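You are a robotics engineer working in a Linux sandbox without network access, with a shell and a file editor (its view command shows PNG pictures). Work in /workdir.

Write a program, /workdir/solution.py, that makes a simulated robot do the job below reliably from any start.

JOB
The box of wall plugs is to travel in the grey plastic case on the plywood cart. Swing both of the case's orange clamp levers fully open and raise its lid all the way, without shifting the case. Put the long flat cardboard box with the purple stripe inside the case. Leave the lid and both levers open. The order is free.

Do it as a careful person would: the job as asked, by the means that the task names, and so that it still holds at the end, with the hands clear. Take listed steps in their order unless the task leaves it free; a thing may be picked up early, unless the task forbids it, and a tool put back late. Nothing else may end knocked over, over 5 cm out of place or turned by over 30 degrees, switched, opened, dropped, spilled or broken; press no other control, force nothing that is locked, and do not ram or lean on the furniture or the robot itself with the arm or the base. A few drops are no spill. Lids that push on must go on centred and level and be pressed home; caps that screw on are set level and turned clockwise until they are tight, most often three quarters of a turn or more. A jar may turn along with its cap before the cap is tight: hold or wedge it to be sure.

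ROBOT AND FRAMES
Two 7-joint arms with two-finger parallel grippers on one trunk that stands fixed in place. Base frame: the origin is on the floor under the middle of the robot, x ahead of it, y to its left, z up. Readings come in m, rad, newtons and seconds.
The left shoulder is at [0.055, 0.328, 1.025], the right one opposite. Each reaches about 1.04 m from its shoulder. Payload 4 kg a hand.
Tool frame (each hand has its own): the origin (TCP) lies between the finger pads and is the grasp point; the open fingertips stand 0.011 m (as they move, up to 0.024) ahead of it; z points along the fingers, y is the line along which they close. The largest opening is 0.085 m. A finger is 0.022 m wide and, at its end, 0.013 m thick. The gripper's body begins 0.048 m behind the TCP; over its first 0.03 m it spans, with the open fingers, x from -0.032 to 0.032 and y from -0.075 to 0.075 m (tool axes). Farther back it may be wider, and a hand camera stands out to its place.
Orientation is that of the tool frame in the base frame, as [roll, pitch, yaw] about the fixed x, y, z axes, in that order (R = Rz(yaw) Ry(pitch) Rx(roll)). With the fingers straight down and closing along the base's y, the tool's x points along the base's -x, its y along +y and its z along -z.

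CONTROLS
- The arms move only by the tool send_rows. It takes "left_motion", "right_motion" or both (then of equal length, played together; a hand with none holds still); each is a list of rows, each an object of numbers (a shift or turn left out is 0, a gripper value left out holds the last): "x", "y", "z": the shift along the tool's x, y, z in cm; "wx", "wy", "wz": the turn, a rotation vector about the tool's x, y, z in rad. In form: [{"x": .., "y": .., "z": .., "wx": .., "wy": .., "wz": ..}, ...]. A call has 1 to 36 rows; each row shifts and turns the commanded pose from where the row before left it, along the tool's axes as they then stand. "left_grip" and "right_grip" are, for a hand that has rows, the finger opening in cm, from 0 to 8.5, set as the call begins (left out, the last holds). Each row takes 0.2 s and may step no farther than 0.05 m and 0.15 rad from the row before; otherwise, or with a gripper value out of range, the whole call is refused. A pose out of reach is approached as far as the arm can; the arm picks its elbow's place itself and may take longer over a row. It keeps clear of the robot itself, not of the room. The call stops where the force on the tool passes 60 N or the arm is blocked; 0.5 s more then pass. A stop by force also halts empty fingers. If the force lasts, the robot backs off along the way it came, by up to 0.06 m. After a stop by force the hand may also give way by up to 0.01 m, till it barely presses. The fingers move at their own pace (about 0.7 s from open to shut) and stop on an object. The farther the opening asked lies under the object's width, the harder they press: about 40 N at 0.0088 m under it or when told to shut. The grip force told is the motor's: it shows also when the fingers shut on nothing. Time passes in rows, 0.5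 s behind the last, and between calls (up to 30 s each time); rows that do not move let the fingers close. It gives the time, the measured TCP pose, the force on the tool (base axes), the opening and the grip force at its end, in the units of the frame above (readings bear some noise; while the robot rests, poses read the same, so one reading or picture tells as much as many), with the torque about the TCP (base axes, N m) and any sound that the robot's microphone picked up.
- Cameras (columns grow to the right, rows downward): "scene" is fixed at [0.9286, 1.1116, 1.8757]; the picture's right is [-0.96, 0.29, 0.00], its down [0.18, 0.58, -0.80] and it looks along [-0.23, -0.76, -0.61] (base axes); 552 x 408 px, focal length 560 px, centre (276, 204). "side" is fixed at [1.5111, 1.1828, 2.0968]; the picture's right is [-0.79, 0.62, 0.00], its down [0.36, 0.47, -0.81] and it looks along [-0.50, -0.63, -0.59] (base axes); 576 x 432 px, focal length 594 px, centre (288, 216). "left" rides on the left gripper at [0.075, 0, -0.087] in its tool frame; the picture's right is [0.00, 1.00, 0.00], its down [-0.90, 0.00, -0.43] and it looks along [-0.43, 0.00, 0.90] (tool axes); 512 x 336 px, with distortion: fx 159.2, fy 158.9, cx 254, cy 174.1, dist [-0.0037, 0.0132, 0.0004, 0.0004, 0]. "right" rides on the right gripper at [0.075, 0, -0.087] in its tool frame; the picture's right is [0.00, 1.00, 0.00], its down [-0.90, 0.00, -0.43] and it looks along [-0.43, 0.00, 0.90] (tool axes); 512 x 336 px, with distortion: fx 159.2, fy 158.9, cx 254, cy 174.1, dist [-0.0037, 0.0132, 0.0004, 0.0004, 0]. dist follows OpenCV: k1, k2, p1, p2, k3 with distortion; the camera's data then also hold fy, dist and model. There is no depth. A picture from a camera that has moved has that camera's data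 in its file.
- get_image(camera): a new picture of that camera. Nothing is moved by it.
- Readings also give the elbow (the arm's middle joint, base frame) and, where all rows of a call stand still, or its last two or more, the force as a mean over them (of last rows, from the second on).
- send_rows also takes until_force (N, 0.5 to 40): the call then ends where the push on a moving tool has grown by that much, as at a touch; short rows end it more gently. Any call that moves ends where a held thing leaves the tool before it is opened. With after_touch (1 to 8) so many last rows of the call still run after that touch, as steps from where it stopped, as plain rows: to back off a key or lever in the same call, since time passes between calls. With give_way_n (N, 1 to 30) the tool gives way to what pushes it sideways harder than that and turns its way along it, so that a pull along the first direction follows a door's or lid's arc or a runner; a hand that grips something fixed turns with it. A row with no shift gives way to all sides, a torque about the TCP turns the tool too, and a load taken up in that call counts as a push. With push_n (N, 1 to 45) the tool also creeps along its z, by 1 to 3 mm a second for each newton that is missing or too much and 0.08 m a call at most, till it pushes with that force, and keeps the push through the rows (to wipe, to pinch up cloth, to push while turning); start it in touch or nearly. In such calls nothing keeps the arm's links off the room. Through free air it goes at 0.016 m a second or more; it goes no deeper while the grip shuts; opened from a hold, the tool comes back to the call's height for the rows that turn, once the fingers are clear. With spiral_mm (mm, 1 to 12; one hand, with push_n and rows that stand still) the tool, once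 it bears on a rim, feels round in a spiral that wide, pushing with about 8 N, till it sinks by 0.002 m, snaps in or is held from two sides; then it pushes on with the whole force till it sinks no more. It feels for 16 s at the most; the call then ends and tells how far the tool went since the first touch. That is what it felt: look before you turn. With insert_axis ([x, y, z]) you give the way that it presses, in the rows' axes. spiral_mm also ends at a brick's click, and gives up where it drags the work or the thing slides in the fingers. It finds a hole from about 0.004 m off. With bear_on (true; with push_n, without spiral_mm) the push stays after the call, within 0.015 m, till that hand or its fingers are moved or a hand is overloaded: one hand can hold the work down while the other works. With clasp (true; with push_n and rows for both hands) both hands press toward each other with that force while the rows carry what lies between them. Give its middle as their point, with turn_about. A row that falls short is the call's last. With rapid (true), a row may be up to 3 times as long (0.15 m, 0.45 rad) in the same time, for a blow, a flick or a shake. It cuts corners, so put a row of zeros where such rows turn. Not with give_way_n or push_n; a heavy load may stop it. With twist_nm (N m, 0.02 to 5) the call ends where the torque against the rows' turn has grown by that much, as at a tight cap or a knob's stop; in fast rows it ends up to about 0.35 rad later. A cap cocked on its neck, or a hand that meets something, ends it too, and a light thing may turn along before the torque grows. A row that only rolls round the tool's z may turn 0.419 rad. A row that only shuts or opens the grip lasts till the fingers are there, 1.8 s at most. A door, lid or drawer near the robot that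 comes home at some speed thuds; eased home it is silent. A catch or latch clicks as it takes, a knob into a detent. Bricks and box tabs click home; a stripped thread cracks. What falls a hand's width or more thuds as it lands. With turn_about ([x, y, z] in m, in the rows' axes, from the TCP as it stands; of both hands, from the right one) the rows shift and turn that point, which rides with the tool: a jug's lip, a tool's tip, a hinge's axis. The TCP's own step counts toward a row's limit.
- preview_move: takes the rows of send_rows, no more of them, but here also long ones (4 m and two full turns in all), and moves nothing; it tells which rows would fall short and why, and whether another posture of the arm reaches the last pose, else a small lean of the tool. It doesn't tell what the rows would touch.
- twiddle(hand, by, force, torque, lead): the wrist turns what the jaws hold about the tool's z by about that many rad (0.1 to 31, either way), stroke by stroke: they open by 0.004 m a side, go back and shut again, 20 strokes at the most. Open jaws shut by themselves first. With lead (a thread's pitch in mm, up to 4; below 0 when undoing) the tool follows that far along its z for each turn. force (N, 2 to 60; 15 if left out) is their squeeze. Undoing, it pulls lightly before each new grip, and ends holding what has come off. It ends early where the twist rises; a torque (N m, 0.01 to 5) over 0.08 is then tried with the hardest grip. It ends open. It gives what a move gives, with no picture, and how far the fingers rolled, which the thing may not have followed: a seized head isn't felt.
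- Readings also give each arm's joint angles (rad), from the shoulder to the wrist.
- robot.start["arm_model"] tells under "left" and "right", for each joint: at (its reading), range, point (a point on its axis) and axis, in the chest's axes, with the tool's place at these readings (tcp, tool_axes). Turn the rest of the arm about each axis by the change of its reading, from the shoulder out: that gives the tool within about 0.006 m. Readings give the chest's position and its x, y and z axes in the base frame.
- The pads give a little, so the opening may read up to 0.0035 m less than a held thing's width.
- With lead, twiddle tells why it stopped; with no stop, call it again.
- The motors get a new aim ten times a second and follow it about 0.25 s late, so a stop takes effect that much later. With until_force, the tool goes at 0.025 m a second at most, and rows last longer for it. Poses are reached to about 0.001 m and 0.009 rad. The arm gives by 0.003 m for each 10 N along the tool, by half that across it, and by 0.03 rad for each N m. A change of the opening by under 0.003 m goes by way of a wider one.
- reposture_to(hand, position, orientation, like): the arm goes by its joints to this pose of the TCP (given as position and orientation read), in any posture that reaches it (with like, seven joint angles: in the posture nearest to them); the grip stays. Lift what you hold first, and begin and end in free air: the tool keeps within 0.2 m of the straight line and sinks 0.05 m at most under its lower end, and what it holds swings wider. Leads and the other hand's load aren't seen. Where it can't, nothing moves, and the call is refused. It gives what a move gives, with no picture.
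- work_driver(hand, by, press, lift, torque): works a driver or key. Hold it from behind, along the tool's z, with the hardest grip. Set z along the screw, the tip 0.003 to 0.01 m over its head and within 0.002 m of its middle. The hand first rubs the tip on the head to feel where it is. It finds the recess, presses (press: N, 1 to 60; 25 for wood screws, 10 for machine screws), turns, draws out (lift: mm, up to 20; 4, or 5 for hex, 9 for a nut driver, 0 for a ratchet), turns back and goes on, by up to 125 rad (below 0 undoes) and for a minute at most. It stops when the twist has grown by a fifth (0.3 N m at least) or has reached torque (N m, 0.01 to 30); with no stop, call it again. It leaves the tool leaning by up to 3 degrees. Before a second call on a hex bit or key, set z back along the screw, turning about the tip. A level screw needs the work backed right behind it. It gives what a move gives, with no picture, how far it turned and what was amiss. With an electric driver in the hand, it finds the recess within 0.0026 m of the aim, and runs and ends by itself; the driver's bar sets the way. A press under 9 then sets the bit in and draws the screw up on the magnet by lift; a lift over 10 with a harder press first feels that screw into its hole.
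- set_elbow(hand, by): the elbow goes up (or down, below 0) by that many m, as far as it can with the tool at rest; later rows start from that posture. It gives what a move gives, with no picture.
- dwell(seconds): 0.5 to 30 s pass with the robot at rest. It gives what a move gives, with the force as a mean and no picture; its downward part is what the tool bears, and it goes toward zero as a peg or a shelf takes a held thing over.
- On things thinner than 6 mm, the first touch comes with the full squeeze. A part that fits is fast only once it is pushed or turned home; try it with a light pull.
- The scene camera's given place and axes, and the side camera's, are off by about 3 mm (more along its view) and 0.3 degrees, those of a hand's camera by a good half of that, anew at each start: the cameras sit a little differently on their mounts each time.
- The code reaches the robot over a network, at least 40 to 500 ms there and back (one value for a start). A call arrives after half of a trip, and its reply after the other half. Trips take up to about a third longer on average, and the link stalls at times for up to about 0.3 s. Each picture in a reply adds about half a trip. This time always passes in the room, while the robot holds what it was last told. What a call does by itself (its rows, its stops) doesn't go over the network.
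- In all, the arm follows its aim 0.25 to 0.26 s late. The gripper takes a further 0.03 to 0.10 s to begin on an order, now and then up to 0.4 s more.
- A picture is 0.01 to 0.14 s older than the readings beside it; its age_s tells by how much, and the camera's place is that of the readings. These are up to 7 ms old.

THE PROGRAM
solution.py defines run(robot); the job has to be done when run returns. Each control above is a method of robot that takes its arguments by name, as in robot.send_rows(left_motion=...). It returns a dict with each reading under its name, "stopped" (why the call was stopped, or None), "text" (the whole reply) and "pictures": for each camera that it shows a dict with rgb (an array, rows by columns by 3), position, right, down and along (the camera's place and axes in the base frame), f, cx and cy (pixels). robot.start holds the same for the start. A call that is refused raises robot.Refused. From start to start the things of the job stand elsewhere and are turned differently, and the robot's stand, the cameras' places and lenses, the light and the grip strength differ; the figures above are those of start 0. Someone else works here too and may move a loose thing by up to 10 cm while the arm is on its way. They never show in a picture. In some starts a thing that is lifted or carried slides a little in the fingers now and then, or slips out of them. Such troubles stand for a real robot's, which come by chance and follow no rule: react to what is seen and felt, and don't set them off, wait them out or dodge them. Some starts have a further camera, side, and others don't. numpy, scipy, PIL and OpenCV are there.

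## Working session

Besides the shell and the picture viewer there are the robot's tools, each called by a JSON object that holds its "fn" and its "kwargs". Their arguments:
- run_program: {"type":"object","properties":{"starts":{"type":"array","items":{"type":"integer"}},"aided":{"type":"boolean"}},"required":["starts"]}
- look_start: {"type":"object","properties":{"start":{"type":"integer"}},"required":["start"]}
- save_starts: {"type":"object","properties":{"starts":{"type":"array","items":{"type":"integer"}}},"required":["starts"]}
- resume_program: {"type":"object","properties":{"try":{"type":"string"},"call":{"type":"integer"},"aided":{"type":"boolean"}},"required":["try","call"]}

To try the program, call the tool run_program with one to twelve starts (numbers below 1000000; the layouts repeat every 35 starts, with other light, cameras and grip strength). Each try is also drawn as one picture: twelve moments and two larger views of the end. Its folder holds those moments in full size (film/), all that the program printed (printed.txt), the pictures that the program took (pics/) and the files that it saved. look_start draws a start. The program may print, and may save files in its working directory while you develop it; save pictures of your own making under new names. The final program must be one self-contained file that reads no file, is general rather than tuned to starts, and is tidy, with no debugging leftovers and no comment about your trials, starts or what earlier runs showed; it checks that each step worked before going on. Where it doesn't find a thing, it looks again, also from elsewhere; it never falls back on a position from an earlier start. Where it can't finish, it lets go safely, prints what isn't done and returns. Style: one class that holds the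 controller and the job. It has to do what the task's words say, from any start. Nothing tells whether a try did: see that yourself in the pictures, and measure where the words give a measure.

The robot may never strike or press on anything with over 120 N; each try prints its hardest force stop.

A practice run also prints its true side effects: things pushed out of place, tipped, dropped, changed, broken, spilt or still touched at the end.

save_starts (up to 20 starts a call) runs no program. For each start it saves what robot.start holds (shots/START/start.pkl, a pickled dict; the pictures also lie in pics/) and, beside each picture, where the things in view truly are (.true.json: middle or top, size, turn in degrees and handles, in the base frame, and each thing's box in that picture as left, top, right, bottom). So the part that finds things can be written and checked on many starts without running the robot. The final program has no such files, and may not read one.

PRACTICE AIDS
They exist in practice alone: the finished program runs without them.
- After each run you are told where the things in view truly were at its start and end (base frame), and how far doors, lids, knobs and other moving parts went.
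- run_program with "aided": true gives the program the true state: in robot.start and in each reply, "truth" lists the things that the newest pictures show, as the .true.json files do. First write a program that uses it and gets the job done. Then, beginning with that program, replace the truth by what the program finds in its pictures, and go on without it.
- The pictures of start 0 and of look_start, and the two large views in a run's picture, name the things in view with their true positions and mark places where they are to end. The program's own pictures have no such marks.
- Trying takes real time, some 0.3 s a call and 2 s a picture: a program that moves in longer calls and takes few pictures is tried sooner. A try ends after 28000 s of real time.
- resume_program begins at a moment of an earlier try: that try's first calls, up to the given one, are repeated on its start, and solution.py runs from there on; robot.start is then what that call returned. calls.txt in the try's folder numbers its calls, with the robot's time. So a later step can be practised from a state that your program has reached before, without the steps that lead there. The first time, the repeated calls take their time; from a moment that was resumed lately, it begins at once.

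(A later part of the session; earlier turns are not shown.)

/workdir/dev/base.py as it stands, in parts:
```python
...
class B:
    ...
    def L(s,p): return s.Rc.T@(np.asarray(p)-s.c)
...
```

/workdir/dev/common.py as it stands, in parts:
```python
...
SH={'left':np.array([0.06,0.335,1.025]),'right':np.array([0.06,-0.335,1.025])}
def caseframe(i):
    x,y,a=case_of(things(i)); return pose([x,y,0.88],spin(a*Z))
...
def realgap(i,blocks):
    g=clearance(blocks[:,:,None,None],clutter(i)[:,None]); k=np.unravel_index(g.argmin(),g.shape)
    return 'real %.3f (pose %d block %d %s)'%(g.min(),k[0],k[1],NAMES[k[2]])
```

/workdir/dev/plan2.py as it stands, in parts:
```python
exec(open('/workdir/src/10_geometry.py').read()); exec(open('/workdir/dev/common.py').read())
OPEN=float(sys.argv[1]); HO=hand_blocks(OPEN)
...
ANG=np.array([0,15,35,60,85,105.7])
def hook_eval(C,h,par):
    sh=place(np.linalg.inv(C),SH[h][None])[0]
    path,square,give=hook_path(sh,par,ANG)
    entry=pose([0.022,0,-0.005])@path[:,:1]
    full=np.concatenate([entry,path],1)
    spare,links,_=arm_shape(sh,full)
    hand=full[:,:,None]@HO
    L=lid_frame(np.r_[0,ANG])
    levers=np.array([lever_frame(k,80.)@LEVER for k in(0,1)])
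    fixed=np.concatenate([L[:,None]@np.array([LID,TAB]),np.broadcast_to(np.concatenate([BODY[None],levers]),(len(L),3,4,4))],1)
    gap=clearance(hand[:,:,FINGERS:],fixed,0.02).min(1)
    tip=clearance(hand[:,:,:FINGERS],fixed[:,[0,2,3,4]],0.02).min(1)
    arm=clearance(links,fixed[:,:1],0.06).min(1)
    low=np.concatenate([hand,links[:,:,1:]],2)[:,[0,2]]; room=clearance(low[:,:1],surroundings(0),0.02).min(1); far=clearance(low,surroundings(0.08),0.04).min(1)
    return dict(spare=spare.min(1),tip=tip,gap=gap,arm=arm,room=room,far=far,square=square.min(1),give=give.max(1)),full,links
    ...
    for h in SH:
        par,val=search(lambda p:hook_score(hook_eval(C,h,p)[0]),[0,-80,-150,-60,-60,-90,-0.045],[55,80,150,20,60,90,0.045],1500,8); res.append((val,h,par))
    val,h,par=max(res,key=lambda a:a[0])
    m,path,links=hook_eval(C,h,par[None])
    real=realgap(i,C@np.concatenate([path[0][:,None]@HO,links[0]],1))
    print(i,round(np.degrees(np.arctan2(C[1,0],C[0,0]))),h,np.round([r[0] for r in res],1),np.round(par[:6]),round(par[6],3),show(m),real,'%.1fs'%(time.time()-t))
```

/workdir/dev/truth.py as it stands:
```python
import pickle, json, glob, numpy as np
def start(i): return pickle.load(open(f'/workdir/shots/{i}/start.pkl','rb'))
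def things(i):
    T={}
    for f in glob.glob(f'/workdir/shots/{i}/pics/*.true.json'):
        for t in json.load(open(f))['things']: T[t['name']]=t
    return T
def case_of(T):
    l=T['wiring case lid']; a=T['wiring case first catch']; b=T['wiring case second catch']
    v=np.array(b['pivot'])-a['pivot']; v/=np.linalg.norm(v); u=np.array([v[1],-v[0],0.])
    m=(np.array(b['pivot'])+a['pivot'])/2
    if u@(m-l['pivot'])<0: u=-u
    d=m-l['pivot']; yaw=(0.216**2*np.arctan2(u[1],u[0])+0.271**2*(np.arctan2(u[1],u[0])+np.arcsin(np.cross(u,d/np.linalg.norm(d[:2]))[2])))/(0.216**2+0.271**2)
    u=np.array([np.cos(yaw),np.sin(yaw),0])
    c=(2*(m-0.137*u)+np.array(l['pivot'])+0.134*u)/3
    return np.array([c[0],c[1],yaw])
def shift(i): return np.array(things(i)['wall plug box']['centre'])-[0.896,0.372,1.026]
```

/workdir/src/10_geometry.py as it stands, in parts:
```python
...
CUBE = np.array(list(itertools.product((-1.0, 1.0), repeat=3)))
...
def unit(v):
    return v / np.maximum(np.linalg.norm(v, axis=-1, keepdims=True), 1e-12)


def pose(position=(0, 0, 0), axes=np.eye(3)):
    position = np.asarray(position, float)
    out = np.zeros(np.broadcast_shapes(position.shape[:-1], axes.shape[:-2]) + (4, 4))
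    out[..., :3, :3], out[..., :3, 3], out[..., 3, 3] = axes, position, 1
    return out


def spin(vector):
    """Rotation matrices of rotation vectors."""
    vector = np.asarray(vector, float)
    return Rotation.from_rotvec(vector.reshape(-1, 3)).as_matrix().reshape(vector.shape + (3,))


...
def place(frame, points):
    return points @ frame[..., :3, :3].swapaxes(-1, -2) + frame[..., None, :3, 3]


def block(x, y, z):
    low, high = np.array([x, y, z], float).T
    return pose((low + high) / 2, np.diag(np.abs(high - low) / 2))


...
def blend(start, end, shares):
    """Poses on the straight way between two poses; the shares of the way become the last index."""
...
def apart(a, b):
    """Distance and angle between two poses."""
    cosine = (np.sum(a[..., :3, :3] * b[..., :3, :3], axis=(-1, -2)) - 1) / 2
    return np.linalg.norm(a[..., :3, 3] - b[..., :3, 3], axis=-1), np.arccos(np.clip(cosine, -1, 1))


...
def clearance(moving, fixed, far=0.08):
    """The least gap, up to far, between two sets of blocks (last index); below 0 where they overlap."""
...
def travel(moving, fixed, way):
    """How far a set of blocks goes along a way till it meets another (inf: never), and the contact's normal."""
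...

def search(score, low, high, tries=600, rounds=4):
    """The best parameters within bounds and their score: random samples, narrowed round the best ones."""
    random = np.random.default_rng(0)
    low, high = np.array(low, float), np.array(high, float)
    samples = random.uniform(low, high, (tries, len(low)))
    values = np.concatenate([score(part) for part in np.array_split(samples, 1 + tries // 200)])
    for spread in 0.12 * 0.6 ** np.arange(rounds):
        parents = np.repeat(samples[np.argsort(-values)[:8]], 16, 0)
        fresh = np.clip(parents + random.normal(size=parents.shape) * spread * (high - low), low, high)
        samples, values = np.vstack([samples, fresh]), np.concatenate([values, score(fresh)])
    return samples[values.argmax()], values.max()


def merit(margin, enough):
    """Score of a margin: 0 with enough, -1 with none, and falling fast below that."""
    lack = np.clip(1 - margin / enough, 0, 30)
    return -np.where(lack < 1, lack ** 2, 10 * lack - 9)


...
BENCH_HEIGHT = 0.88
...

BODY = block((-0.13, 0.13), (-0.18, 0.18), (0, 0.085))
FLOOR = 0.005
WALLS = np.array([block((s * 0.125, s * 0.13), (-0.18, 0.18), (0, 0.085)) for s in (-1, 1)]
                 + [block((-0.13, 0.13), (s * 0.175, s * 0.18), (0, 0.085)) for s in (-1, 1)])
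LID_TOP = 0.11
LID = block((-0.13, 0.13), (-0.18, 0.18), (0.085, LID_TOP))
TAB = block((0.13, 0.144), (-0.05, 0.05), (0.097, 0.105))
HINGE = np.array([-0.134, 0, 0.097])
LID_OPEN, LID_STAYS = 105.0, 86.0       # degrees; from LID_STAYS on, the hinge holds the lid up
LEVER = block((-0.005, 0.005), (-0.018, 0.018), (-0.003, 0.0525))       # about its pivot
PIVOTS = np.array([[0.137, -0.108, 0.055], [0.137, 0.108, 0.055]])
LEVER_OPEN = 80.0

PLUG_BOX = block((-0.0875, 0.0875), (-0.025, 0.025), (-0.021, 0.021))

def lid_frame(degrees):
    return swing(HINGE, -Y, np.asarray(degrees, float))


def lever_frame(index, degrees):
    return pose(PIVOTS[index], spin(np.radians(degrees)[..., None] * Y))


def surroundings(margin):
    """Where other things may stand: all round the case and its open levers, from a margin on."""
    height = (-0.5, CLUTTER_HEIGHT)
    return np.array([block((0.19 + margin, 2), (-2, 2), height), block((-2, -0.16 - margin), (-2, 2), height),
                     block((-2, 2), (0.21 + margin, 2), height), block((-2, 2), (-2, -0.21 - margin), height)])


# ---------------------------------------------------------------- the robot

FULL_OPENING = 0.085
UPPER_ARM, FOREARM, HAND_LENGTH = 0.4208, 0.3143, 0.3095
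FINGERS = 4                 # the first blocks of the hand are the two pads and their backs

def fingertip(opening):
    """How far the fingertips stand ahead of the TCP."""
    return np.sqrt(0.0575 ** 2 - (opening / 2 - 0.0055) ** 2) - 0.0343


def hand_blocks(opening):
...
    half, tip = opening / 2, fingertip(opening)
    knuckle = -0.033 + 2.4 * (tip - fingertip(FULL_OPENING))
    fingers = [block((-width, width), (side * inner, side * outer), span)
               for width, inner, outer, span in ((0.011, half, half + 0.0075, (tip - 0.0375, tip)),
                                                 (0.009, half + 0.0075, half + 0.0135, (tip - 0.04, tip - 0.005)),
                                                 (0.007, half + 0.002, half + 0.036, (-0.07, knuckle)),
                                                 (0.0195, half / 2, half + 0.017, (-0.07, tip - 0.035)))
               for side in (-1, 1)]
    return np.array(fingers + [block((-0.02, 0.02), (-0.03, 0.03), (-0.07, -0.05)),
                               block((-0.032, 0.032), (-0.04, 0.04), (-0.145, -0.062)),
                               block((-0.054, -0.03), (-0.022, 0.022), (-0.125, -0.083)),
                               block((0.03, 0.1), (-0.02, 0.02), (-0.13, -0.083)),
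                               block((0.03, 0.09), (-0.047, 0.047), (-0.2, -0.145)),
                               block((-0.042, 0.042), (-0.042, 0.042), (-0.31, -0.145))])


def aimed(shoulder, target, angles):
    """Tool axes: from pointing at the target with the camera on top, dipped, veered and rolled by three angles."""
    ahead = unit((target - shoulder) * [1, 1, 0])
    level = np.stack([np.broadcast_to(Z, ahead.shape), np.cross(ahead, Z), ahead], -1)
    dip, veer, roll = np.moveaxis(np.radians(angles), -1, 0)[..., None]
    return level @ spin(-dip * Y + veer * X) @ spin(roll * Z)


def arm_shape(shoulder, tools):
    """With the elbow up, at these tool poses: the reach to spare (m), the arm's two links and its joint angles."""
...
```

```bash
cd /workdir; python - <<'E'
s=open('src/10_geometry.py').read()
old=s[s.index("def hand_blocks"):s.index("    return np.array(fingers + [")]
new='''def hand_blocks(opening):
    """The hand in the tool frame: pads, finger backs, knuckles, links, palm, body, plug, cameras and wrist."""
    half, tip = opening / 2, fingertip(opening)
    knuckle = -0.033 + 2.4 * (tip - fingertip(FULL_OPENING))
    slant = np.arcsin((half - 0.0055) / 0.0575)
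    finger = [block((-0.011, 0.011), (half, half + 0.0075), (tip - 0.0375, tip)),
              block((-0.009, 0.009), (half + 0.0075, half + 0.0135), (tip - 0.045, tip - 0.005)),
              block((-0.007, 0.007), (half + 0.012, half + 0.036), (-0.07, knuckle)),
              pose([0, 0.0127, -0.079], spin(-slant * X)) @ block((-0.0195, 0.0195), (-0.006, 0.006), (0, 0.064))]
    fingers = [pose(axes=np.diag([side, side, 1])) @ part for part in finger for side in (-1, 1)]
'''
s=s.replace(old,new)
old=s[s.index("def search"):s.index("def merit")]
new='''def search(score, bounds, tries=600, rounds=12):
    """The best parameters within bounds and their score: the best of random samples, bred on."""
    random = np.random.default_rng(0)
    low, high = np.array(bounds, float).T
    samples = random.uniform(low, high, (tries, len(low)))
    values = np.concatenate([score(part) for part in np.array_split(samples, 1 + tries // 200)])
    for count in np.geomspace(32, 8, rounds).astype(int):
        kept = np.argsort(-values)[:count]
        samples, values = samples[kept], values[kept]
        parent, a, b = samples[random.integers(count, size=(3, 64))]
        step = (a - b) * random.uniform(0, 0.8, (64, 1)) + random.normal(size=a.shape) * (high - low) * count / 1200
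        fresh = np.clip(parent + step, low, high)
        samples, values = np.vstack([samples, fresh]), np.concatenate([values, score(fresh)])
    return samples[values.argmax()], values.max()


'''
s=s.replace(old,new)
open('src/10_geometry.py','w').write(s)
s=open('dev/plan2.py').read()
s=s.replace("[0,-80,-150,-60,-60,-90,-0.045],[55,80,150,20,60,90,0.045],1500,8)","[(10,50),(-70,70),(-130,130),(-50,10),(-40,40),(-40,40),(-0.045,0.045)],800,20)")
s=s.replace("far=clearance(low,surroundings(0.08),0.04)","far=clearance(low[:,:,-3:],surroundings(0.08),0.04)")
s=s.replace("    real=realgap","    L=lid_frame(np.r_[0,ANG]); g=clearance((path[0][:,None]@HO)[:,FINGERS:,None,None],np.stack([L@LID,L@TAB,BODY+0*L],1)[:,None,:,None]); print(np.unravel_index(g.argmin(),g.shape),end=' ')\n    real=realgap").replace("print(np.unravel_index(g.argmin(),g.shape),","print(*np.unravel_index(g.argmin(),g.shape),'|',")
open('dev/plan2.py','w').write(s)
E
(python dev/plan2.py 0.085 0 2 5 6 9 16 22 23 25 27 30 32 > /tmp/a.txt &  python dev/plan2.py 0.06 0 2 5 6 9 16 22 23 25 27 30 32 > /tmp/b.txt; wait); cat /tmp/a.txt; echo; cat /tmp/b.txt
```

```text
1 2 1 | 0 136 right [-17.7  -2.4] [ 45. -23. -41. -34.  11.   7.] -0.022 spare 0.042 tip 0.003 gap 0.010 arm 0.060 room -0.052 far 0.008 square 0.606 give 0.007 real 0.037 (pose 0 block 4 carton) 2.6s
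1 3 0 | 2 -41 right [-24.6  -2. ] [ 40.  46.  35. -32.   2.  38.] -0.045 spare 0.039 tip 0.003 gap 0.006 arm 0.060 room -0.038 far 0.006 square 0.660 give 0.005 real 0.080 (pose 0 block 0 sanderfoot) 3.0s
1 2 1 | 5 43 left [ -2.7 -11.9] [ 34. -42. -32. -14.  -5.  31.] 0.021 spare 0.028 tip 0.003 gap 0.006 arm 0.060 room -0.053 far 0.004 square 0.614 give 0.006 real 0.017 (pose 0 block 13 tub) 3.0s
6 2 0 | 6 142 right [-27.1  -2.4] [ 50. -25. -49. -45.  19.  -6.] 0.045 spare 0.036 tip 0.003 gap 0.011 arm 0.060 room -0.050 far 0.006 square 0.610 give 0.006 real 0.070 (pose 0 block 4 carton) 2.7s
1 2 0 | 9 44 left [ -2. -14.] [ 43. -36. -39.  -5.  21.  16.] 0.045 spare 0.062 tip 0.003 gap 0.008 arm 0.060 room -0.035 far 0.008 square 0.631 give 0.006 real 0.015 (pose 0 block 13 tub) 3.1s
4 2 0 | 16 49 left [ -2.1 -11.4] [ 45. -27. -43. -23.  30.  10.] 0.045 spare 0.036 tip 0.003 gap 0.007 arm 0.060 room -0.035 far 0.010 square 0.613 give 0.006 real 0.066 (pose 0 block 13 tub) 3.5s
1 5 0 | 22 -43 right [-24.5  -2.3] [38. 41. 39. -3. -9.  3.] -0.045 spare 0.025 tip 0.003 gap 0.004 arm 0.060 room -0.037 far 0.007 square 0.671 give 0.005 real 0.064 (pose 0 block 1 sander) 3.6s
3 7 0 | 23 -134 right [-9. -2.] [ 48. -15. -97. -42.  18. -39.] -0.043 spare 0.021 tip 0.003 gap 0.007 arm 0.060 room -0.043 far 0.025 square 0.655 give 0.007 real 0.080 (pose 0 block 0 sanderfoot) 2.8s
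1 3 0 | 25 -44 right [-52.7  -2.4] [ 37.  45.  40. -12.   2. -24.] -0.045 spare 0.026 tip 0.003 gap 0.003 arm 0.060 room -0.039 far 0.005 square 0.698 give 0.005 real 0.080 (pose 0 block 0 sanderfoot) 3.1s
1 2 0 | 27 41 left [ -2.8 -14.7] [ 32. -28. -50. -19.   5. -18.] 0.045 spare 0.013 tip 0.003 gap 0.002 arm 0.060 room -0.043 far 0.001 square 0.735 give 0.004 real 0.033 (pose 0 block 15 tub) 2.9s
1 2 0 | 30 47 left [ -2.  -10.8] [ 41. -31. -42. -18.  12. -12.] 0.045 spare 0.087 tip 0.003 gap 0.008 arm 0.060 room -0.036 far 0.007 square 0.640 give 0.006 real 0.051 (pose 0 block 15 tub) 2.7s
1 2 0 | 32 38 left [ -3.5 -18.5] [ 29. -33. -61.   0.  18.  16.] 0.045 spare 0.010 tip 0.003 gap 0.001 arm 0.060 room -0.055 far -0.009 square 0.833 give 0.002 real 0.017 (pose 0 block 15 tub) 3.0s

1 2 1 | 0 136 right [-18.   -3.1] [ 44. -21. -44. -35.  -9.   6.] 0.009 spare 0.038 tip 0.003 gap 0.008 arm 0.060 room -0.062 far -0.005 square 0.603 give 0.007 real 0.040 (pose 0 block 4 carton) 2.9s
1 3 0 | 2 -41 right [-26.1  -2.4] [ 43.  45.  33. -19.  16. -28.] -0.045 spare 0.033 tip 0.003 gap 0.008 arm 0.060 room -0.043 far 0.001 square 0.630 give 0.006 real 0.080 (pose 0 block 0 sanderfoot) 3.5s
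1 2 0 | 5 43 left [ -2.3 -13.5] [ 40. -32. -38.  -2.  29.  38.] 0.045 spare 0.053 tip 0.003 gap 0.008 arm 0.060 room -0.042 far 0.002 square 0.622 give 0.006 real 0.039 (pose 0 block 13 tub) 3.2s
1 3 0 | 6 142 right [-24.8  -2. ] [ 36.   7.  87. -29.   6.  28.] 0.044 spare 0.025 tip 0.003 gap 0.003 arm 0.060 room -0.056 far 0.012 square 0.811 give 0.002 real 0.080 (pose 0 block 0 sanderfoot) 2.7s
1 2 0 | 9 44 left [ -2.3 -15.4] [ 41. -34. -38. -13.  33.  29.] 0.045 spare 0.076 tip 0.003 gap 0.009 arm 0.060 room -0.042 far 0.002 square 0.625 give 0.006 real 0.000 (pose 0 block 13 tub) 3.2s
1 2 0 | 16 49 left [ -2.3 -13.1] [ 40. -26. -42. -15.  10.  37.] 0.045 spare 0.067 tip 0.003 gap 0.008 arm 0.060 room -0.043 far 0.001 square 0.629 give 0.006 real 0.043 (pose 0 block 13 tub) 2.9s
1 3 0 | 22 -43 right [-25.9  -2.5] [ 37.  40.  37. -25.  17. -12.] -0.045 spare 0.031 tip 0.003 gap 0.005 arm 0.060 room -0.044 far 0.001 square 0.650 give 0.005 real 0.064 (pose 0 block 1 sander) 3.5s
1 2 0 | 23 -134 right [-5.5 -1.6] [ 39. -25. -99. -34.  21. -10.] -0.045 spare 0.027 tip 0.003 gap 0.005 arm 0.060 room -0.047 far 0.020 square 0.756 give 0.003 real 0.080 (pose 0 block 0 sanderfoot) 2.9s
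1 3 0 | 25 -44 right [-51.9  -2.6] [ 39.  44.  35.  -5. -23.  20.] -0.045 spare 0.025 tip 0.003 gap 0.004 arm 0.060 room -0.043 far 0.002 square 0.650 give 0.005 real 0.080 (pose 0 block 0 sanderfoot) 3.5s
1 2 0 | 27 41 left [ -2.9 -18.5] [ 34. -27. -48. -12.   8. -12.] 0.045 spare 0.017 tip 0.003 gap 0.003 arm 0.060 room -0.050 far -0.004 square 0.711 give 0.004 real 0.034 (pose 0 block 15 tub) 3.9s
0 7 0 | 30 47 left [ -2.1 -10.7] [ 35. -28. 122. -30.  -2. -15.] 0.045 spare 0.010 tip 0.003 gap 0.006 arm 0.060 room -0.049 far 0.010 square 0.771 give 0.005 real 0.030 (pose 0 block 15 tub) 3.5s
1 2 0 | 32 38 left [ -3.4 -19.7] [ 34. -33. -48.  -3.  27.  14.] 0.045 spare 0.005 tip 0.003 gap 0.002 arm 0.060 room -0.051 far -0.005 square 0.723 give 0.004 real 0.027 (pose 0 block 15 tub) 3.4s
```

```bash
cd /workdir; python - <<'E'
s=open('src/10_geometry.py').read()
s=s.replace("block((-0.042, 0.042), (-0.042, 0.042), (-0.31, -0.145))","block((-0.038, 0.038), (-0.038, 0.038), (-0.31, -0.145))")
s+='''

def arm_pose(shoulder, joints):
    """The tool poses at these joint angles, with the elbow up."""
    q = np.moveaxis(joints, -1, 0)[..., None]
    upper = spin(-q[0] * Z) @ spin(q[1] * Y)
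    fore = upper @ spin(q[3] * Y)
    axes = fore @ spin((q[4] + np.pi) * Z) @ spin(-q[5] * Y) @ spin(q[6] * Z)
    return pose(shoulder + UPPER_ARM * upper[..., 2] + FOREARM * fore[..., 2] + HAND_LENGTH * axes[..., 2], axes)
'''
s=s.replace("FINGERS = 4 ","AT_REST = np.array([0, -0.18, 0, 1.41, 0, 1.1, 0])      # joint angles with the hand drawn back and high\nFINGERS = 4 ")
s=s.replace('''def surroundings(margin):''','''def case_blocks(lid, levers):
    """The case with its lid and levers at these angles: lid, tab, levers, walls and floor."""
    lid = lid_frame(lid)[..., None, :, :] @ np.array([LID, TAB])
    rest = np.array([lever_frame(index, angle) @ LEVER for index, angle in enumerate(levers)] + [*WALLS, BOTTOM])
    return np.concatenate([lid, np.broadcast_to(rest, lid.shape[:-3] + rest.shape)], -3)


def surroundings(margin):''')
s=s.replace('''BODY = block((-0.13, 0.13), (-0.18, 0.18), (0, 0.085))
FLOOR = 0.005
''','''BODY = block((-0.13, 0.13), (-0.18, 0.18), (0, 0.085))
FLOOR = 0.005
BOTTOM = block((-0.13, 0.13), (-0.18, 0.18), (-0.1, FLOOR))
''')
open('src/10_geometry.py','w').write(s)
E
cat > src/20_plans.py <<'E'


# ---------------------------------------------------------------- plans, all in the case's frame

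def leading(blocks, way, softness):
    """The foremost spot of a set of blocks along a way, as a mean of its corners, and how far they reach."""
    corners = place(blocks, CUBE).reshape(blocks.shape[:-3] + (-1, 3))
    reach = corners @ way
    weight = np.exp((reach - reach.max(-1, keepdims=True)) / softness)[..., None]
    return (corners * weight).sum(-2) / weight.sum(-2), reach.max(-1)


def arm_merit(shoulder, path, hand, lid):
    """Score of tool poses for reach, for the arm's room beside the lid and for keeping over the things round about."""
    spare, links, _ = arm_shape(shoulder, path)
    parts = np.concatenate([path[..., None, :, :] @ hand, links], -3)
    beside = clearance(links, (lid_frame(lid) @ LID)[..., None, :, :], 0.05)
    near = clearance(parts[..., :-3, :, :], surroundings(0), 0.01)
    far = clearance(parts[..., [-3, -1], :, :], surroundings(0.05), 0.04)
    return (merit(spare.min(-1), 0.04) + merit(beside.min(-1), 0.05) + 20 * (near.min(-1) - 0.01)
            + merit(far.min(-1) + 0.005, 0.045))


def plan_lever(shoulder, index, levers, lid, goal):
    """The shut fingers drag the lever's top out by friction, then get behind it and push it to the goal angle.

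    Gives the score and the tool poses of the drag (none where the lever stands out already) and of the push.
    """
    hand = hand_blocks(0)
    drag = np.linspace(min(levers[index], 39), 40, 5)
    push = np.linspace(max(levers[index] - 6, 34), goal, 5)
    others = np.delete(case_blocks(lid, levers), 2 + index, 0)

    def lay_out(choice):
        axes = aimed(shoulder, PIVOTS[index], choice[:, :3])
        tips = pose(axes=axes)[:, None] @ hand[:FINGERS]
        sideways = choice[:, 3:] * Y
        lowest, depth = leading(tips, -Z, 0.0015)
        top = lever_frame(index, drag) @ pose(LEVER_LENGTH * Z)
        first = (top[0, :3, 3] + 0.001 * X + sideways - lowest) * [1, 1, 0] + (top[0, 2, 3] + depth[:, None]) * Z
        free, _ = travel(pose(first + 0.05 * X)[:, None] @ tips, (pose(0.004 * X) @ LID)[None], -X)
        first[:, 0] += np.maximum(0.05 - free, 0)
        held = place(top, np.clip(first + lowest - top[0, :3, 3], -0.005, 0.005) * X).swapaxes(0, 1)
        dragged = first[:, None] + held - held[:, :1] + 0.02 * Z
        fall, normal = travel(pose(dragged)[:, :, None] @ tips[:, None], (lever_frame(index, drag) @ LEVER)[:, None], -Z)
        dragged -= np.minimum(fall, 0.05)[..., None] * Z
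        pushed, square = [], []
        for frame in lever_frame(index, push):
            way = frame[:3, 0]
            spot, _ = leading(tips, unit(way - 0.6 * frame[:3, 2]), 0.0015)
            behind = place(frame, np.array([[-0.025, 0, LEVER_LENGTH - 0.0065]])) + sideways - spot
            gap, face = travel(pose(behind)[:, None] @ tips, (frame @ LEVER)[None], way)
            pushed.append(behind + np.minimum(gap, 0.05)[:, None] * way)
            square.append(np.abs(face @ way))
        return (pose(dragged, axes[:, None]), pose(np.stack(pushed, 1), axes[:, None]),
                merit(np.abs(normal[:, 0, 2]) - 0.9, 0.1) + merit(np.min(square, 0) - 0.7, 0.3))

    def score(choice):
        dragged, pushed, contact = lay_out(choice)
        path = np.concatenate([dragged[:, ::4], pushed[:, ::2]], 1)
        parts = path[:, :, None] @ hand
        own = (lever_frame(index, np.r_[drag[::4], push[::2]]) @ LEVER)[:, None]
        gap = np.minimum(clearance(parts[:, :, FINGERS:], others, 0.012), clearance(parts[:, :, FINGERS:], own, 0.012))
        return (contact + merit(gap.min(1) + 0.002, 0.012) + arm_merit(shoulder, path[:, [1, 4]], hand, lid)
                + merit(clearance(parts[:, 2:, :FINGERS], others, 0.006).min(1), 0.006))

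    choice, value = search(score, [(25, 88), (-50, 50), (-110, 110), (-0.006, 0.006)], 400)
    dragged, pushed, _ = lay_out(choice[None])
    return value, dragged[0] if levers[index] < 32 else dragged[0, :0], pushed[0]


def plan_hook(shoulder, start):
    """One finger of the open hand goes under the lid's tab and follows its arc from the start angle to the stop.

    Gives the score and the tool poses along the arc.
    """
    hand = hand_blocks(HOOK_OPENING)

    def lay_out(choice, angles):
        lids = lid_frame(angles)
        risen = np.sin(np.radians(np.minimum(angles, 90)))[:, None]
        axes = aimed(shoulder, (lids @ TAB)[:, :3, 3], choice[:, None, :3] + risen * choice[:, None, 3:6])
        lower = (aimed(shoulder, TAB[:3, 3], choice[:, :3])[:, 2, 1] < 0).astype(int)
        axes = lids[:, :3, :3].swapaxes(-1, -2) @ axes
        finger = pose(axes=axes)[:, :, None] @ hand[np.stack([lower, lower + 2], 1)][:, None]
        spot, reach = leading(finger, -X, 0.004)
        below = np.stack([LID_FRONT + 0.0035 + reach, choice[:, 6:] - spot[..., 1], 0.03 - spot[..., 2]], -1)
        rise, face = travel(pose(below)[:, :, None] @ finger, TAB[None], Z)
        _, outer = travel(pose(below + 0.005 * X)[:, :, None] @ finger, TAB[None], Z)
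        square = np.minimum(np.abs(face[..., 2]), np.abs(outer[..., 2])).min(1)
        return lids @ pose(below + np.minimum(rise, 0.1)[..., None] * Z, axes), merit(square - 0.55, 0.4)

    def score(choice):
        angles = start + (LID_PUSHED - start) * np.array([0, 0.14, 0.33, 0.57, 0.8, 1])
        path, contact = lay_out(choice, angles)
        parts, case = path[:, :, None] @ hand, case_blocks(angles, [LEVER_OPEN] * 2)
        gap = clearance(parts[:, :, FINGERS:], case, 0.01).min(1)
        tips = clearance(parts[:, :, :FINGERS], np.delete(case, 1, 1), 0.003).min(1)
        return 2 * contact + merit(gap + 0.001, 0.01) + merit(tips, 0.003) + arm_merit(shoulder, path, hand, angles)

    bounds = [(10, 50), (-70, 70), (-130, 130), (-50, 10), (-40, 40), (-40, 40), (-0.043, 0.043)]
    choice, value = search(score, bounds, 800, 20)
    angles = np.unique(np.r_[np.arange(start, 97, 3.5), np.linspace(max(start, 97), LID_PUSHED, 5)])
    return value, lay_out(choice[None], angles)[0][0]


def plan_way(shoulder, start, goal, hand, fixed):
    """A way between two tool poses: up and back from each, and between these by the joints, drawn in as needed.

    Gives the least gap to the fixed blocks away from the ends, and the tool poses.
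    """
    def lay_out(choice, shares):
        ends = [pose(end[:3, 3] + up[:, None] * Z - back[:, None] * end[:3, 2], end[:3, :3])
                for end, up, back in ((start, *choice.T[:2]), (goal, *choice.T[2:4]))]
        first, last = (arm_shape(shoulder, end[:, None])[2] for end in ends)
        joints = first + (last - first) * shares[:, None]
        drawn_in = (AT_REST - joints) * [1, 1, 1, 1, 0, 0.5, 0] * choice[:, None, 4:]
        middle = arm_pose(shoulder, joints + drawn_in * np.sin(np.pi * shares)[:, None])
        legs = np.array([0.15, 0.5, 1])
        return np.concatenate([blend(start, ends[0], legs), middle, blend(goal, ends[1], legs[::-1])], 1)

    def gaps(path):
        spare, links, _ = arm_shape(shoulder, path)
        parts = np.concatenate([path[..., None, :, :] @ hand, links], -3)
        return spare, clearance(parts, fixed, 0.04), clearance(np.delete(parts, -2, -3), surroundings(0), 0.05)

    def score(choice):
        path = lay_out(choice, np.arange(1, 10) / 10)
        spare, gap, over = gaps(path)
        distance, turn = apart(path[:, 1:], path[:, :-1])
        length = np.maximum(distance, 0.2 * turn).sum(1)
        return (merit(spare, 0.02) + merit(gap, 0.04) + 20 * (over - 0.05)).sum(1) - 4 * length

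    choice, _ = search(score, [(0, 0.25), (0, 0.2), (0, 0.25), (0, 0.2), (0, 1)], 60, 4)
    path = lay_out(choice[None], np.arange(1, 16) / 16)[0]
    return gaps(path[1:-1])[1].min(), np.concatenate([path, [goal]])
E
python - <<'E'
s=open('/workdir/src/10_geometry.py').read()
s=s.replace("LEVER = block((-0.005, 0.005), (-0.018, 0.018), (-0.003, 0.0525))       # about its pivot","LEVER_LENGTH = 0.0525\nLEVER = block((-0.005, 0.005), (-0.018, 0.018), (-0.003, LEVER_LENGTH))     # about its pivot")
s=s.replace("LID_TOP = 0.11\n","LID_TOP, LID_FRONT = 0.11, 0.13\n")
s=s.replace("LID_OPEN, LID_STAYS = 105.0, 86.0       # degrees; from LID_STAYS on, the hinge holds the lid up","LID_OPEN, LID_PUSHED = 105.0, 105.8     # degrees: its stop, and the finger's aim")
s=s.replace("FULL_OPENING = 0.085\n","FULL_OPENING, HOOK_OPENING = 0.085, 0.075\n")
open('/workdir/src/10_geometry.py','w').write(s)
E
cat > dev/plan3.py <<'E'
for f in('src/10_geometry.py','src/20_plans.py','dev/common.py'): exec(open('/workdir/'+f).read())
def ang(p):
    z=p[:3,2]; return '(pitch %d az %d ydown %.2f)'%(np.degrees(-np.arcsin(z[2])),np.degrees(np.arctan2(z[1],z[0])),-p[2,1])
def real(i,C,sh,path,op):
    sp,links,_=arm_shape(sh,path); return 'spare %.3f '%sp.min()+realgap(i,C@np.concatenate([path[:,None]@hand_blocks(op),links],1))
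if __name__=='__main__':
  for i in [int(a) for a in sys.argv[1:]] or range(35):
    C=caseframe(i); S={h:place(np.linalg.inv(C),SH[h][None])[0] for h in SH}; t=time.time()
    print('==',i,round(np.degrees(np.arctan2(C[1,0],C[0,0]))))
    for k in(0,1):
        R={h:plan_lever(S[h],k,[0,0],0,77) for h in S}; h=max(R,key=lambda h:R[h][0]); v,d,p=R[h]
        x=''
        if v<-3: x='| later %.1f, part %.1f'%(max(plan_lever(S[g],k,[55,55],105,77)[0] for g in S),plan_lever(S[h],k,[0,0],0,55)[0])
        print(' lever',k,h,np.round([R[g][0] for g in S],1),ang(d[0]),real(i,C,S[h],np.concatenate([d,p]),0),x)
    R={h:plan_hook(S[h],0) for h in S}; h=max(R,key=lambda h:R[h][0]); v,p=R[h]
    print(' hook   ',h,np.round([R[g][0] for g in S],1),ang(p[0]),real(i,C,S[h],np.concatenate([[pose([.022,0,-.005])@p[0]],p]),HOOK_OPENING),'%.1fs'%(time.time()-t))
E
(python dev/plan3.py 0 1 2 3 5 6 9 > /tmp/a.txt &  python dev/plan3.py 22 23 25 27 28 32 > /tmp/b.txt; wait); cat /tmp/a.txt /tmp/b.txt
```

```text
== 0 136
 lever 0 right [-1.4 -0.7] (pitch 45 az -63 ydown -0.24) spare 0.022 real 0.047 (pose 9 block 4 carton) 
 lever 1 right [-1.1 -0.4] (pitch 51 az -33 ydown -0.13) spare 0.077 real 0.080 (pose 0 block 0 sanderfoot) 
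 hook    right [-16.9  -2.9] (pitch 46 az -141 ydown -0.60) spare 0.048 real 0.038 (pose 0 block 4 carton) 7.5s
== 1 -125
 lever 0 left [-0.4 -0.5] (pitch 53 az 1 ydown 0.02) spare 0.054 real 0.080 (pose 0 block 14 carton) 
 lever 1 right [-0.7 -0.5] (pitch 57 az 31 ydown 0.01) spare 0.011 real 0.080 (pose 0 block 0 sanderfoot) 
 hook    right [-1.7 -1.4] (pitch 36 az 104 ydown -0.78) spare 0.044 real 0.080 (pose 0 block 0 sanderfoot) 7.4s
== 2 -41
 lever 0 right [-6.8 -0.4] (pitch 54 az 1 ydown 0.02) spare 0.059 real 0.080 (pose 0 block 0 sanderfoot) 
 lever 1 right [-19.4  -1.2] (pitch 44 az 51 ydown 0.20) spare 0.014 real 0.036 (pose 9 block 0 sander) 
 hook    right [-22.3  -1.7] (pitch 35 az 107 ydown 0.76) spare 0.027 real 0.080 (pose 0 block 0 sanderfoot) 8.7s
== 3 -135
 lever 0 left [-0.4 -0.6] (pitch 53 az 8 ydown 0.08) spare 0.034 real 0.080 (pose 0 block 14 carton) 
 lever 1 right [-0.8 -0.5] (pitch 58 az 34 ydown 0.01) spare 0.001 real 0.080 (pose 0 block 0 sanderfoot) 
 hook    right [-1.7 -1.5] (pitch 39 az 107 ydown -0.75) spare 0.068 real 0.080 (pose 0 block 0 sanderfoot) 8.6s
== 5 43
 lever 0 right [-3.6 -0.6] (pitch 45 az -40 ydown -0.17) spare 0.029 real 0.080 (pose 0 block 0 sanderfoot) 
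 lever 1 right [-0.4 -0.4] (pitch 54 az -2 ydown -0.02) spare 0.062 real 0.080 (pose 0 block 0 sanderfoot) 
 hook    left [-1.7 -9.9] (pitch 36 az -107 ydown -0.74) spare 0.041 real 0.046 (pose 0 block 15 tub) 9.0s
== 6 142
 lever 0 right [-2.  -0.9] (pitch 42 az -75 ydown -0.27) spare 0.017 real 0.062 (pose 9 block 4 carton) 
 lever 1 right [-1.6 -0.4] (pitch 54 az -34 ydown -0.07) spare 0.014 real 0.080 (pose 0 block 0 sanderfoot) 
 hook    right [-27.6  -2.8] (pitch 45 az -131 ydown -0.60) spare 0.034 real 0.080 (pose 0 block 4 carton) 8.1s
== 9 44
 lever 0 right [-1.4 -0.8] (pitch 44 az -38 ydown -0.16) spare 0.025 real 0.080 (pose 0 block 0 sanderfoot) 
 lever 1 right [-0.4 -0.4] (pitch 54 az -1 ydown -0.01) spare 0.044 real 0.080 (pose 0 block 4 carton) 
 hook    left [ -2.6 -14.2] (pitch 33 az -118 ydown -0.64) spare 0.048 real -0.010 (pose 0 block 13 tub) 8.5s
== 22 -43
 lever 0 right [-5.4 -0.4] (pitch 52 az 17 ydown 0.14) spare 0.045 real 0.080 (pose 0 block 0 sanderfoot) 
 lever 1 right [-23.1  -7.1] (pitch 36 az 69 ydown 0.26) spare -0.000 real 0.007 (pose 9 block 5 sander) | later -0.9, part -1.5
 hook    right [-22.3  -2. ] (pitch 35 az 104 ydown 0.77) spare 0.010 real 0.068 (pose 0 block 3 sanderfoot) 11.5s
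== 23 -134
 lever 0 right [-2.  -0.5] (pitch 58 az 38 ydown 0.04) spare 0.006 real 0.080 (pose 0 block 0 sanderfoot) 
 lever 1 right [-32.9  -0.8] (pitch 46 az 70 ydown 0.26) spare 0.009 real 0.080 (pose 0 block 0 sanderfoot) 
 hook    right [-8.1 -2.3] (pitch 38 az 109 ydown 0.67) spare 0.006 real 0.080 (pose 0 block 0 sanderfoot) 7.6s
== 25 -44
 lever 0 right [-27.7  -0.4] (pitch 53 az 6 ydown 0.05) spare 0.048 real 0.080 (pose 0 block 0 sanderfoot) 
 lever 1 right [-35.8  -2.2] (pitch 41 az 52 ydown 0.13) spare 0.003 real -0.003 (pose 9 block 1 sander) 
 hook    right [-42.9  -2.1] (pitch 35 az 103 ydown 0.77) spare 0.006 real 0.080 (pose 0 block 0 sanderfoot) 9.6s
== 27 41
 lever 0 right [-30.2  -1.4] (pitch 42 az -38 ydown -0.07) spare 0.013 real 0.015 (pose 8 block 1 sander) 
 lever 1 right [-0.8 -0.4] (pitch 53 az -9 ydown -0.08) spare 0.041 real 0.080 (pose 0 block 0 sanderfoot) 
 hook    left [ -2.8 -13.2] (pitch 32 az -102 ydown -0.80) spare 0.001 real 0.029 (pose 0 block 15 tub) 8.8s
== 28 -49
 lever 0 right [-24.7  -0.4] (pitch 53 az 2 ydown 0.02) spare 0.044 real 0.080 (pose 0 block 0 sanderfoot) 
 lever 1 right [-36.2  -1.6] (pitch 41 az 70 ydown 0.25) spare 0.011 real 0.006 (pose 9 block 0 sander) 
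 hook    right [-38.   -1.7] (pitch 36 az 107 ydown 0.75) spare 0.024 real 0.080 (pose 0 block 0 sanderfoot) 9.0s
== 32 38
 lever 0 right [-27.8  -3.1] (pitch 41 az -27 ydown -0.11) spare 0.001 real 0.043 (pose 8 block 3 sander) | later -16.7, part -0.9
 lever 1 left [-0.5 -0.6] (pitch 49 az -36 ydown -0.17) spare 0.034 real 0.080 (pose 0 block 14 carton) 
 hook    left [ -3.2 -19.1] (pitch 32 az -100 ydown -0.79) spare -0.006 real 0.014 (pose 0 block 15 tub) 11.7s
```

```bash
cd /workdir; python - <<'E'
s=open('src/20_plans.py').read()
old=s[s.index("def arm_merit"):s.index("def plan_lever")]
new='''def arm_merit(shoulder, path, hand, lid):
    """Score of tool poses for reach, for the arm's room beside the lid and for keeping over the things round about."""
    spare, links, joints = arm_shape(shoulder, path)
    parts = np.concatenate([path[..., None, :, :] @ hand, links], -3)
    beside = clearance(links, (lid_frame(lid) @ LID)[..., None, :, :], 0.05)
    near = clearance(parts[..., 2:-3, :, :], SURROUNDINGS, 0.0)
    far = clearance(parts[..., [-3, -1], :, :], SURROUNDINGS, 0.04)
    return (merit(spare.min(-1), 0.04) + merit(beside.min(-1), 0.05) + 15 * near.min(-1)
            + 2 * merit(far.min(-1) + 0.01, 0.05) - 0.05 * (joints[..., [4, 6]] ** 2).sum(-1).max(-1))


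'''
s=s.replace(old,new)
s=s.replace("arm_merit(shoulder, path[:, [1, 4]], hand, lid)","arm_merit(shoulder, path[:, [0, 1, 4]], hand, lid)")
s=s.replace("surroundings(0)","SURROUNDINGS")
s=s.replace('''        return 2 * contact + merit(gap + 0.001, 0.01) + merit(tips, 0.003) + arm_merit(shoulder, path, hand, angles)
''','''        path[:, 0] = hook_entry(path[:, 0], start)
        return 2 * contact + merit(gap + 0.001, 0.01) + merit(tips, 0.003) + arm_merit(shoulder, path, hand, angles)
''')
s=s.replace('''def plan_hook(''','''def hook_entry(tool, angle):
    """From under the tab of the lid at this angle, the pose a little lower and clear of the tab."""
    return pose(lid_frame(angle)[:3, :3] @ [0.02, 0, -0.006]) @ tool


def plan_hook(''')
open('src/20_plans.py','w').write(s)
s=open('src/10_geometry.py').read()
old=s[s.index("def surroundings"):s.index("# ---------------------------------------------------------------- the robot")]
s=s.replace(old,"")
s=s.replace("PLUG_BOX =","""# Other things may stand anywhere round the case and its open levers, up to this height.
CLUTTER = (-0.5, 0.21)
SURROUNDINGS = np.array([block((0.19, 2), (-2, 2), CLUTTER), block((-2, -0.16), (-2, 2), CLUTTER),
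                         block((-2, 2), (0.21, 2), CLUTTER), block((-2, 2), (-2, -0.21), CLUTTER)])

PLUG_BOX =""")
s=s.replace("CLUTTER_HEIGHT = 0.21       # other things on the bench may stand this tall\n","")
open('src/10_geometry.py','w').write(s)
E
grep -n CLUTTER src/10_geometry.py; cat > /tmp/t.py <<'E'
__name__='x'; exec(open('/workdir/dev/plan3.py').read())
R0=np.random.default_rng
for i,h in eval(sys.argv[1]):
    C=caseframe(i); sh=place(np.linalg.inv(C),SH[h][None])[0]
    for seed in range(4):
        np.random.default_rng=lambda s:R0(seed)
        t=time.time(); v,p=plan_hook(sh,0); print(i,h,'%.2f'%v,ang(p[0]),p[0,1,3].round(3),real(i,C,sh,np.concatenate([[hook_entry(p[0],0)],p]),HOOK_OPENING),'%.1fs'%(time.time()-t))
E
(python /tmp/t.py "[(9,'left'),(32,'left'),(27,'left')]" > /tmp/a.txt & python /tmp/t.py "[(0,'right'),(25,'right'),(3,'right')]" > /tmp/b.txt; wait); cat /tmp/a.txt /tmp/b.txt
```

```text
161:CLUTTER = (-0.5, 0.21)
162:SURROUNDINGS = np.array([block((0.19, 2), (-2, 2), CLUTTER), block((-2, -0.16), (-2, 2), CLUTTER),
163:                         block((-2, 2), (0.21, 2), CLUTTER), block((-2, 2), (-2, -0.21), CLUTTER)])
9 left -8.14 (pitch 47 az -103 ydown -0.55) 0.022 spare 0.055 real 0.051 (pose 0 block 13 tub) 1.9s
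9 left -8.57 (pitch 41 az -98 ydown -0.55) 0.025 spare 0.089 real 0.036 (pose 0 block 13 tub) 1.8s
9 left -8.00 (pitch 47 az -101 ydown -0.56) 0.021 spare 0.055 real 0.057 (pose 0 block 13 tub) 2.0s
9 left -8.61 (pitch 47 az -88 ydown 0.67) 0.004 spare 0.035 real 0.062 (pose 0 block 13 tub) 2.0s
32 left -9.51 (pitch 34 az -88 ydown -0.83) 0.008 spare 0.006 real 0.037 (pose 0 block 15 tub) 2.0s
32 left -10.12 (pitch 35 az -88 ydown -0.81) 0.009 spare 0.002 real 0.041 (pose 0 block 15 tub) 2.0s
32 left -9.61 (pitch 34 az -88 ydown -0.83) 0.011 spare 0.007 real 0.035 (pose 0 block 15 tub) 2.3s
32 left -10.29 (pitch 36 az -86 ydown 0.79) 0.007 spare 0.003 real 0.050 (pose 0 block 15 tub) 2.3s
27 left -9.42 (pitch 34 az -88 ydown -0.82) 0.01 spare 0.012 real 0.059 (pose 0 block 15 tub) 2.1s
27 left -9.68 (pitch 35 az -87 ydown -0.81) 0.009 spare 0.010 real 0.063 (pose 0 block 15 tub) 2.0s
27 left -9.26 (pitch 34 az -88 ydown -0.83) 0.01 spare 0.013 real 0.057 (pose 0 block 15 tub) 2.0s
27 left -9.30 (pitch 34 az -88 ydown -0.82) 0.009 spare 0.012 real 0.058 (pose 0 block 15 tub) 2.0s
0 right -7.38 (pitch 46 az -149 ydown -0.69) 0.01 spare 0.039 real 0.035 (pose 0 block 4 carton) 1.8s
0 right -7.37 (pitch 49 az -104 ydown 0.57) 0.02 spare 0.061 real 0.073 (pose 0 block 5 carton) 1.8s
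0 right -7.41 (pitch 46 az -149 ydown -0.69) 0.003 spare 0.041 real 0.035 (pose 0 block 4 carton) 1.8s
0 right -7.44 (pitch 46 az -150 ydown -0.69) -0.045 spare 0.034 real 0.031 (pose 0 block 4 carton) 1.7s
25 right -8.83 (pitch 40 az 88 ydown 0.76) -0.007 spare 0.025 real 0.069 (pose 0 block 2 sander) 2.0s
25 right -8.71 (pitch 38 az 88 ydown 0.78) -0.007 spare 0.038 real 0.069 (pose 0 block 0 sander) 2.0s
25 right -8.61 (pitch 40 az 99 ydown 0.55) -0.026 spare 0.030 real 0.080 (pose 0 block 0 sanderfoot) 2.1s
25 right -8.97 (pitch 43 az 88 ydown 0.73) -0.006 spare 0.023 real 0.066 (pose 0 block 2 sander) 2.5s
3 right -4.91 (pitch 49 az 167 ydown 0.65) 0.008 spare 0.051 real 0.080 (pose 0 block 0 sanderfoot) 1.8s
3 right -4.91 (pitch 49 az 166 ydown 0.65) 0.013 spare 0.041 real 0.080 (pose 0 block 0 sanderfoot) 2.1s
3 right -4.91 (pitch 49 az 168 ydown 0.65) -0.0 spare 0.042 real 0.080 (pose 0 block 0 sanderfoot) 1.9s
3 right -4.92 (pitch 49 az 168 ydown 0.65) -0.003 spare 0.046 real 0.080 (pose 0 block 0 sanderfoot) 1.9s
```

```bash
cd /workdir; python - <<'E'
s=open('src/20_plans.py').read()
s=s.replace("+ 15 * near.min(-1)\n            + 2 * merit(far.min(-1) + 0.01, 0.05) -","+ 10 * near.min(-1)\n            + 40 * (far.min(-1) - 0.03) -").replace("SURROUNDINGS, 0.04)\n    return (merit(spare","SURROUNDINGS, 0.03)\n    return (merit(spare")
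open('src/20_plans.py','w').write(s)
s=open('src/10_geometry.py').read()
s=s.replace("lack ** 2, 10 * lack - 9)","lack ** 2, 25 * lack - 24)")
open('src/10_geometry.py','w').write(s)
E
(python /tmp/t.py "[(9,'left'),(32,'left'),(27,'left')]" > /tmp/a.txt & python /tmp/t.py "[(0,'right'),(25,'right'),(3,'right')]" > /tmp/b.txt; wait); cat /tmp/a.txt /tmp/b.txt
```

```text
9 left -4.60 (pitch 33 az -106 ydown 0.75) 0.031 spare 0.018 real 0.003 (pose 0 block 13 tub) 2.1s
9 left -3.52 (pitch 38 az -111 ydown -0.78) 0.024 spare 0.045 real 0.028 (pose 0 block 13 tub) 1.9s
9 left -3.47 (pitch 38 az -112 ydown -0.78) 0.023 spare 0.037 real 0.030 (pose 0 block 13 tub) 2.0s
9 left -3.47 (pitch 41 az -111 ydown -0.75) 0.021 spare 0.037 real 0.039 (pose 0 block 13 tub) 2.7s
32 left -4.85 (pitch 25 az -98 ydown -0.89) 0.028 spare 0.015 real 0.005 (pose 0 block 15 tub) 2.2s
32 left -4.85 (pitch 28 az -98 ydown -0.83) 0.027 spare 0.010 real 0.019 (pose 0 block 15 tub) 1.9s
32 left -4.81 (pitch 27 az -98 ydown -0.87) 0.026 spare 0.013 real 0.013 (pose 0 block 15 tub) 2.0s
32 left -4.82 (pitch 27 az -98 ydown -0.85) 0.027 spare 0.012 real 0.015 (pose 0 block 15 tub) 2.1s
27 left -4.43 (pitch 28 az -99 ydown -0.83) 0.028 spare 0.024 real 0.025 (pose 0 block 15 tub) 2.3s
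27 left -4.43 (pitch 28 az -99 ydown -0.82) 0.028 spare 0.023 real 0.025 (pose 0 block 15 tub) 2.0s
27 left -4.44 (pitch 29 az -100 ydown -0.81) 0.028 spare 0.022 real 0.027 (pose 0 block 15 tub) 1.9s
27 left -4.44 (pitch 28 az -99 ydown -0.83) 0.028 spare 0.023 real 0.025 (pose 0 block 15 tub) 2.1s
0 right -3.48 (pitch 41 az -170 ydown -0.75) 0.036 spare 0.045 real 0.026 (pose 0 block 4 carton) 1.8s
0 right -3.53 (pitch 41 az -170 ydown -0.75) 0.037 spare 0.040 real 0.026 (pose 0 block 4 carton) 1.7s
0 right -3.59 (pitch 43 az -163 ydown -0.73) 0.022 spare 0.045 real 0.028 (pose 0 block 4 carton) 1.7s
0 right -3.51 (pitch 41 az -170 ydown -0.75) -0.001 spare 0.038 real 0.023 (pose 0 block 4 carton) 1.9s
25 right -4.28 (pitch 30 az 100 ydown 0.79) -0.028 spare 0.035 real 0.080 (pose 0 block 0 sanderfoot) 2.1s
25 right -4.23 (pitch 30 az 100 ydown 0.78) -0.028 spare 0.035 real 0.080 (pose 0 block 0 sanderfoot) 1.8s
25 right -4.23 (pitch 30 az 100 ydown 0.78) -0.028 spare 0.035 real 0.080 (pose 0 block 0 sanderfoot) 1.9s
25 right -4.24 (pitch 31 az 100 ydown 0.78) -0.027 spare 0.034 real 0.080 (pose 0 block 0 sanderfoot) 2.0s
3 right -3.40 (pitch 46 az -179 ydown 0.69) -0.032 spare 0.064 real 0.080 (pose 0 block 0 sanderfoot) 1.7s
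3 right -3.39 (pitch 46 az -179 ydown 0.68) 0.031 spare 0.044 real 0.080 (pose 0 block 0 sanderfoot) 1.9s
3 right -3.39 (pitch 47 az -179 ydown 0.68) -0.009 spare 0.041 real 0.080 (pose 0 block 0 sanderfoot) 1.6s
3 right -3.39 (pitch 47 az 179 ydown 0.68) -0.015 spare 0.044 real 0.080 (pose 0 block 0 sanderfoot) 1.6s
```

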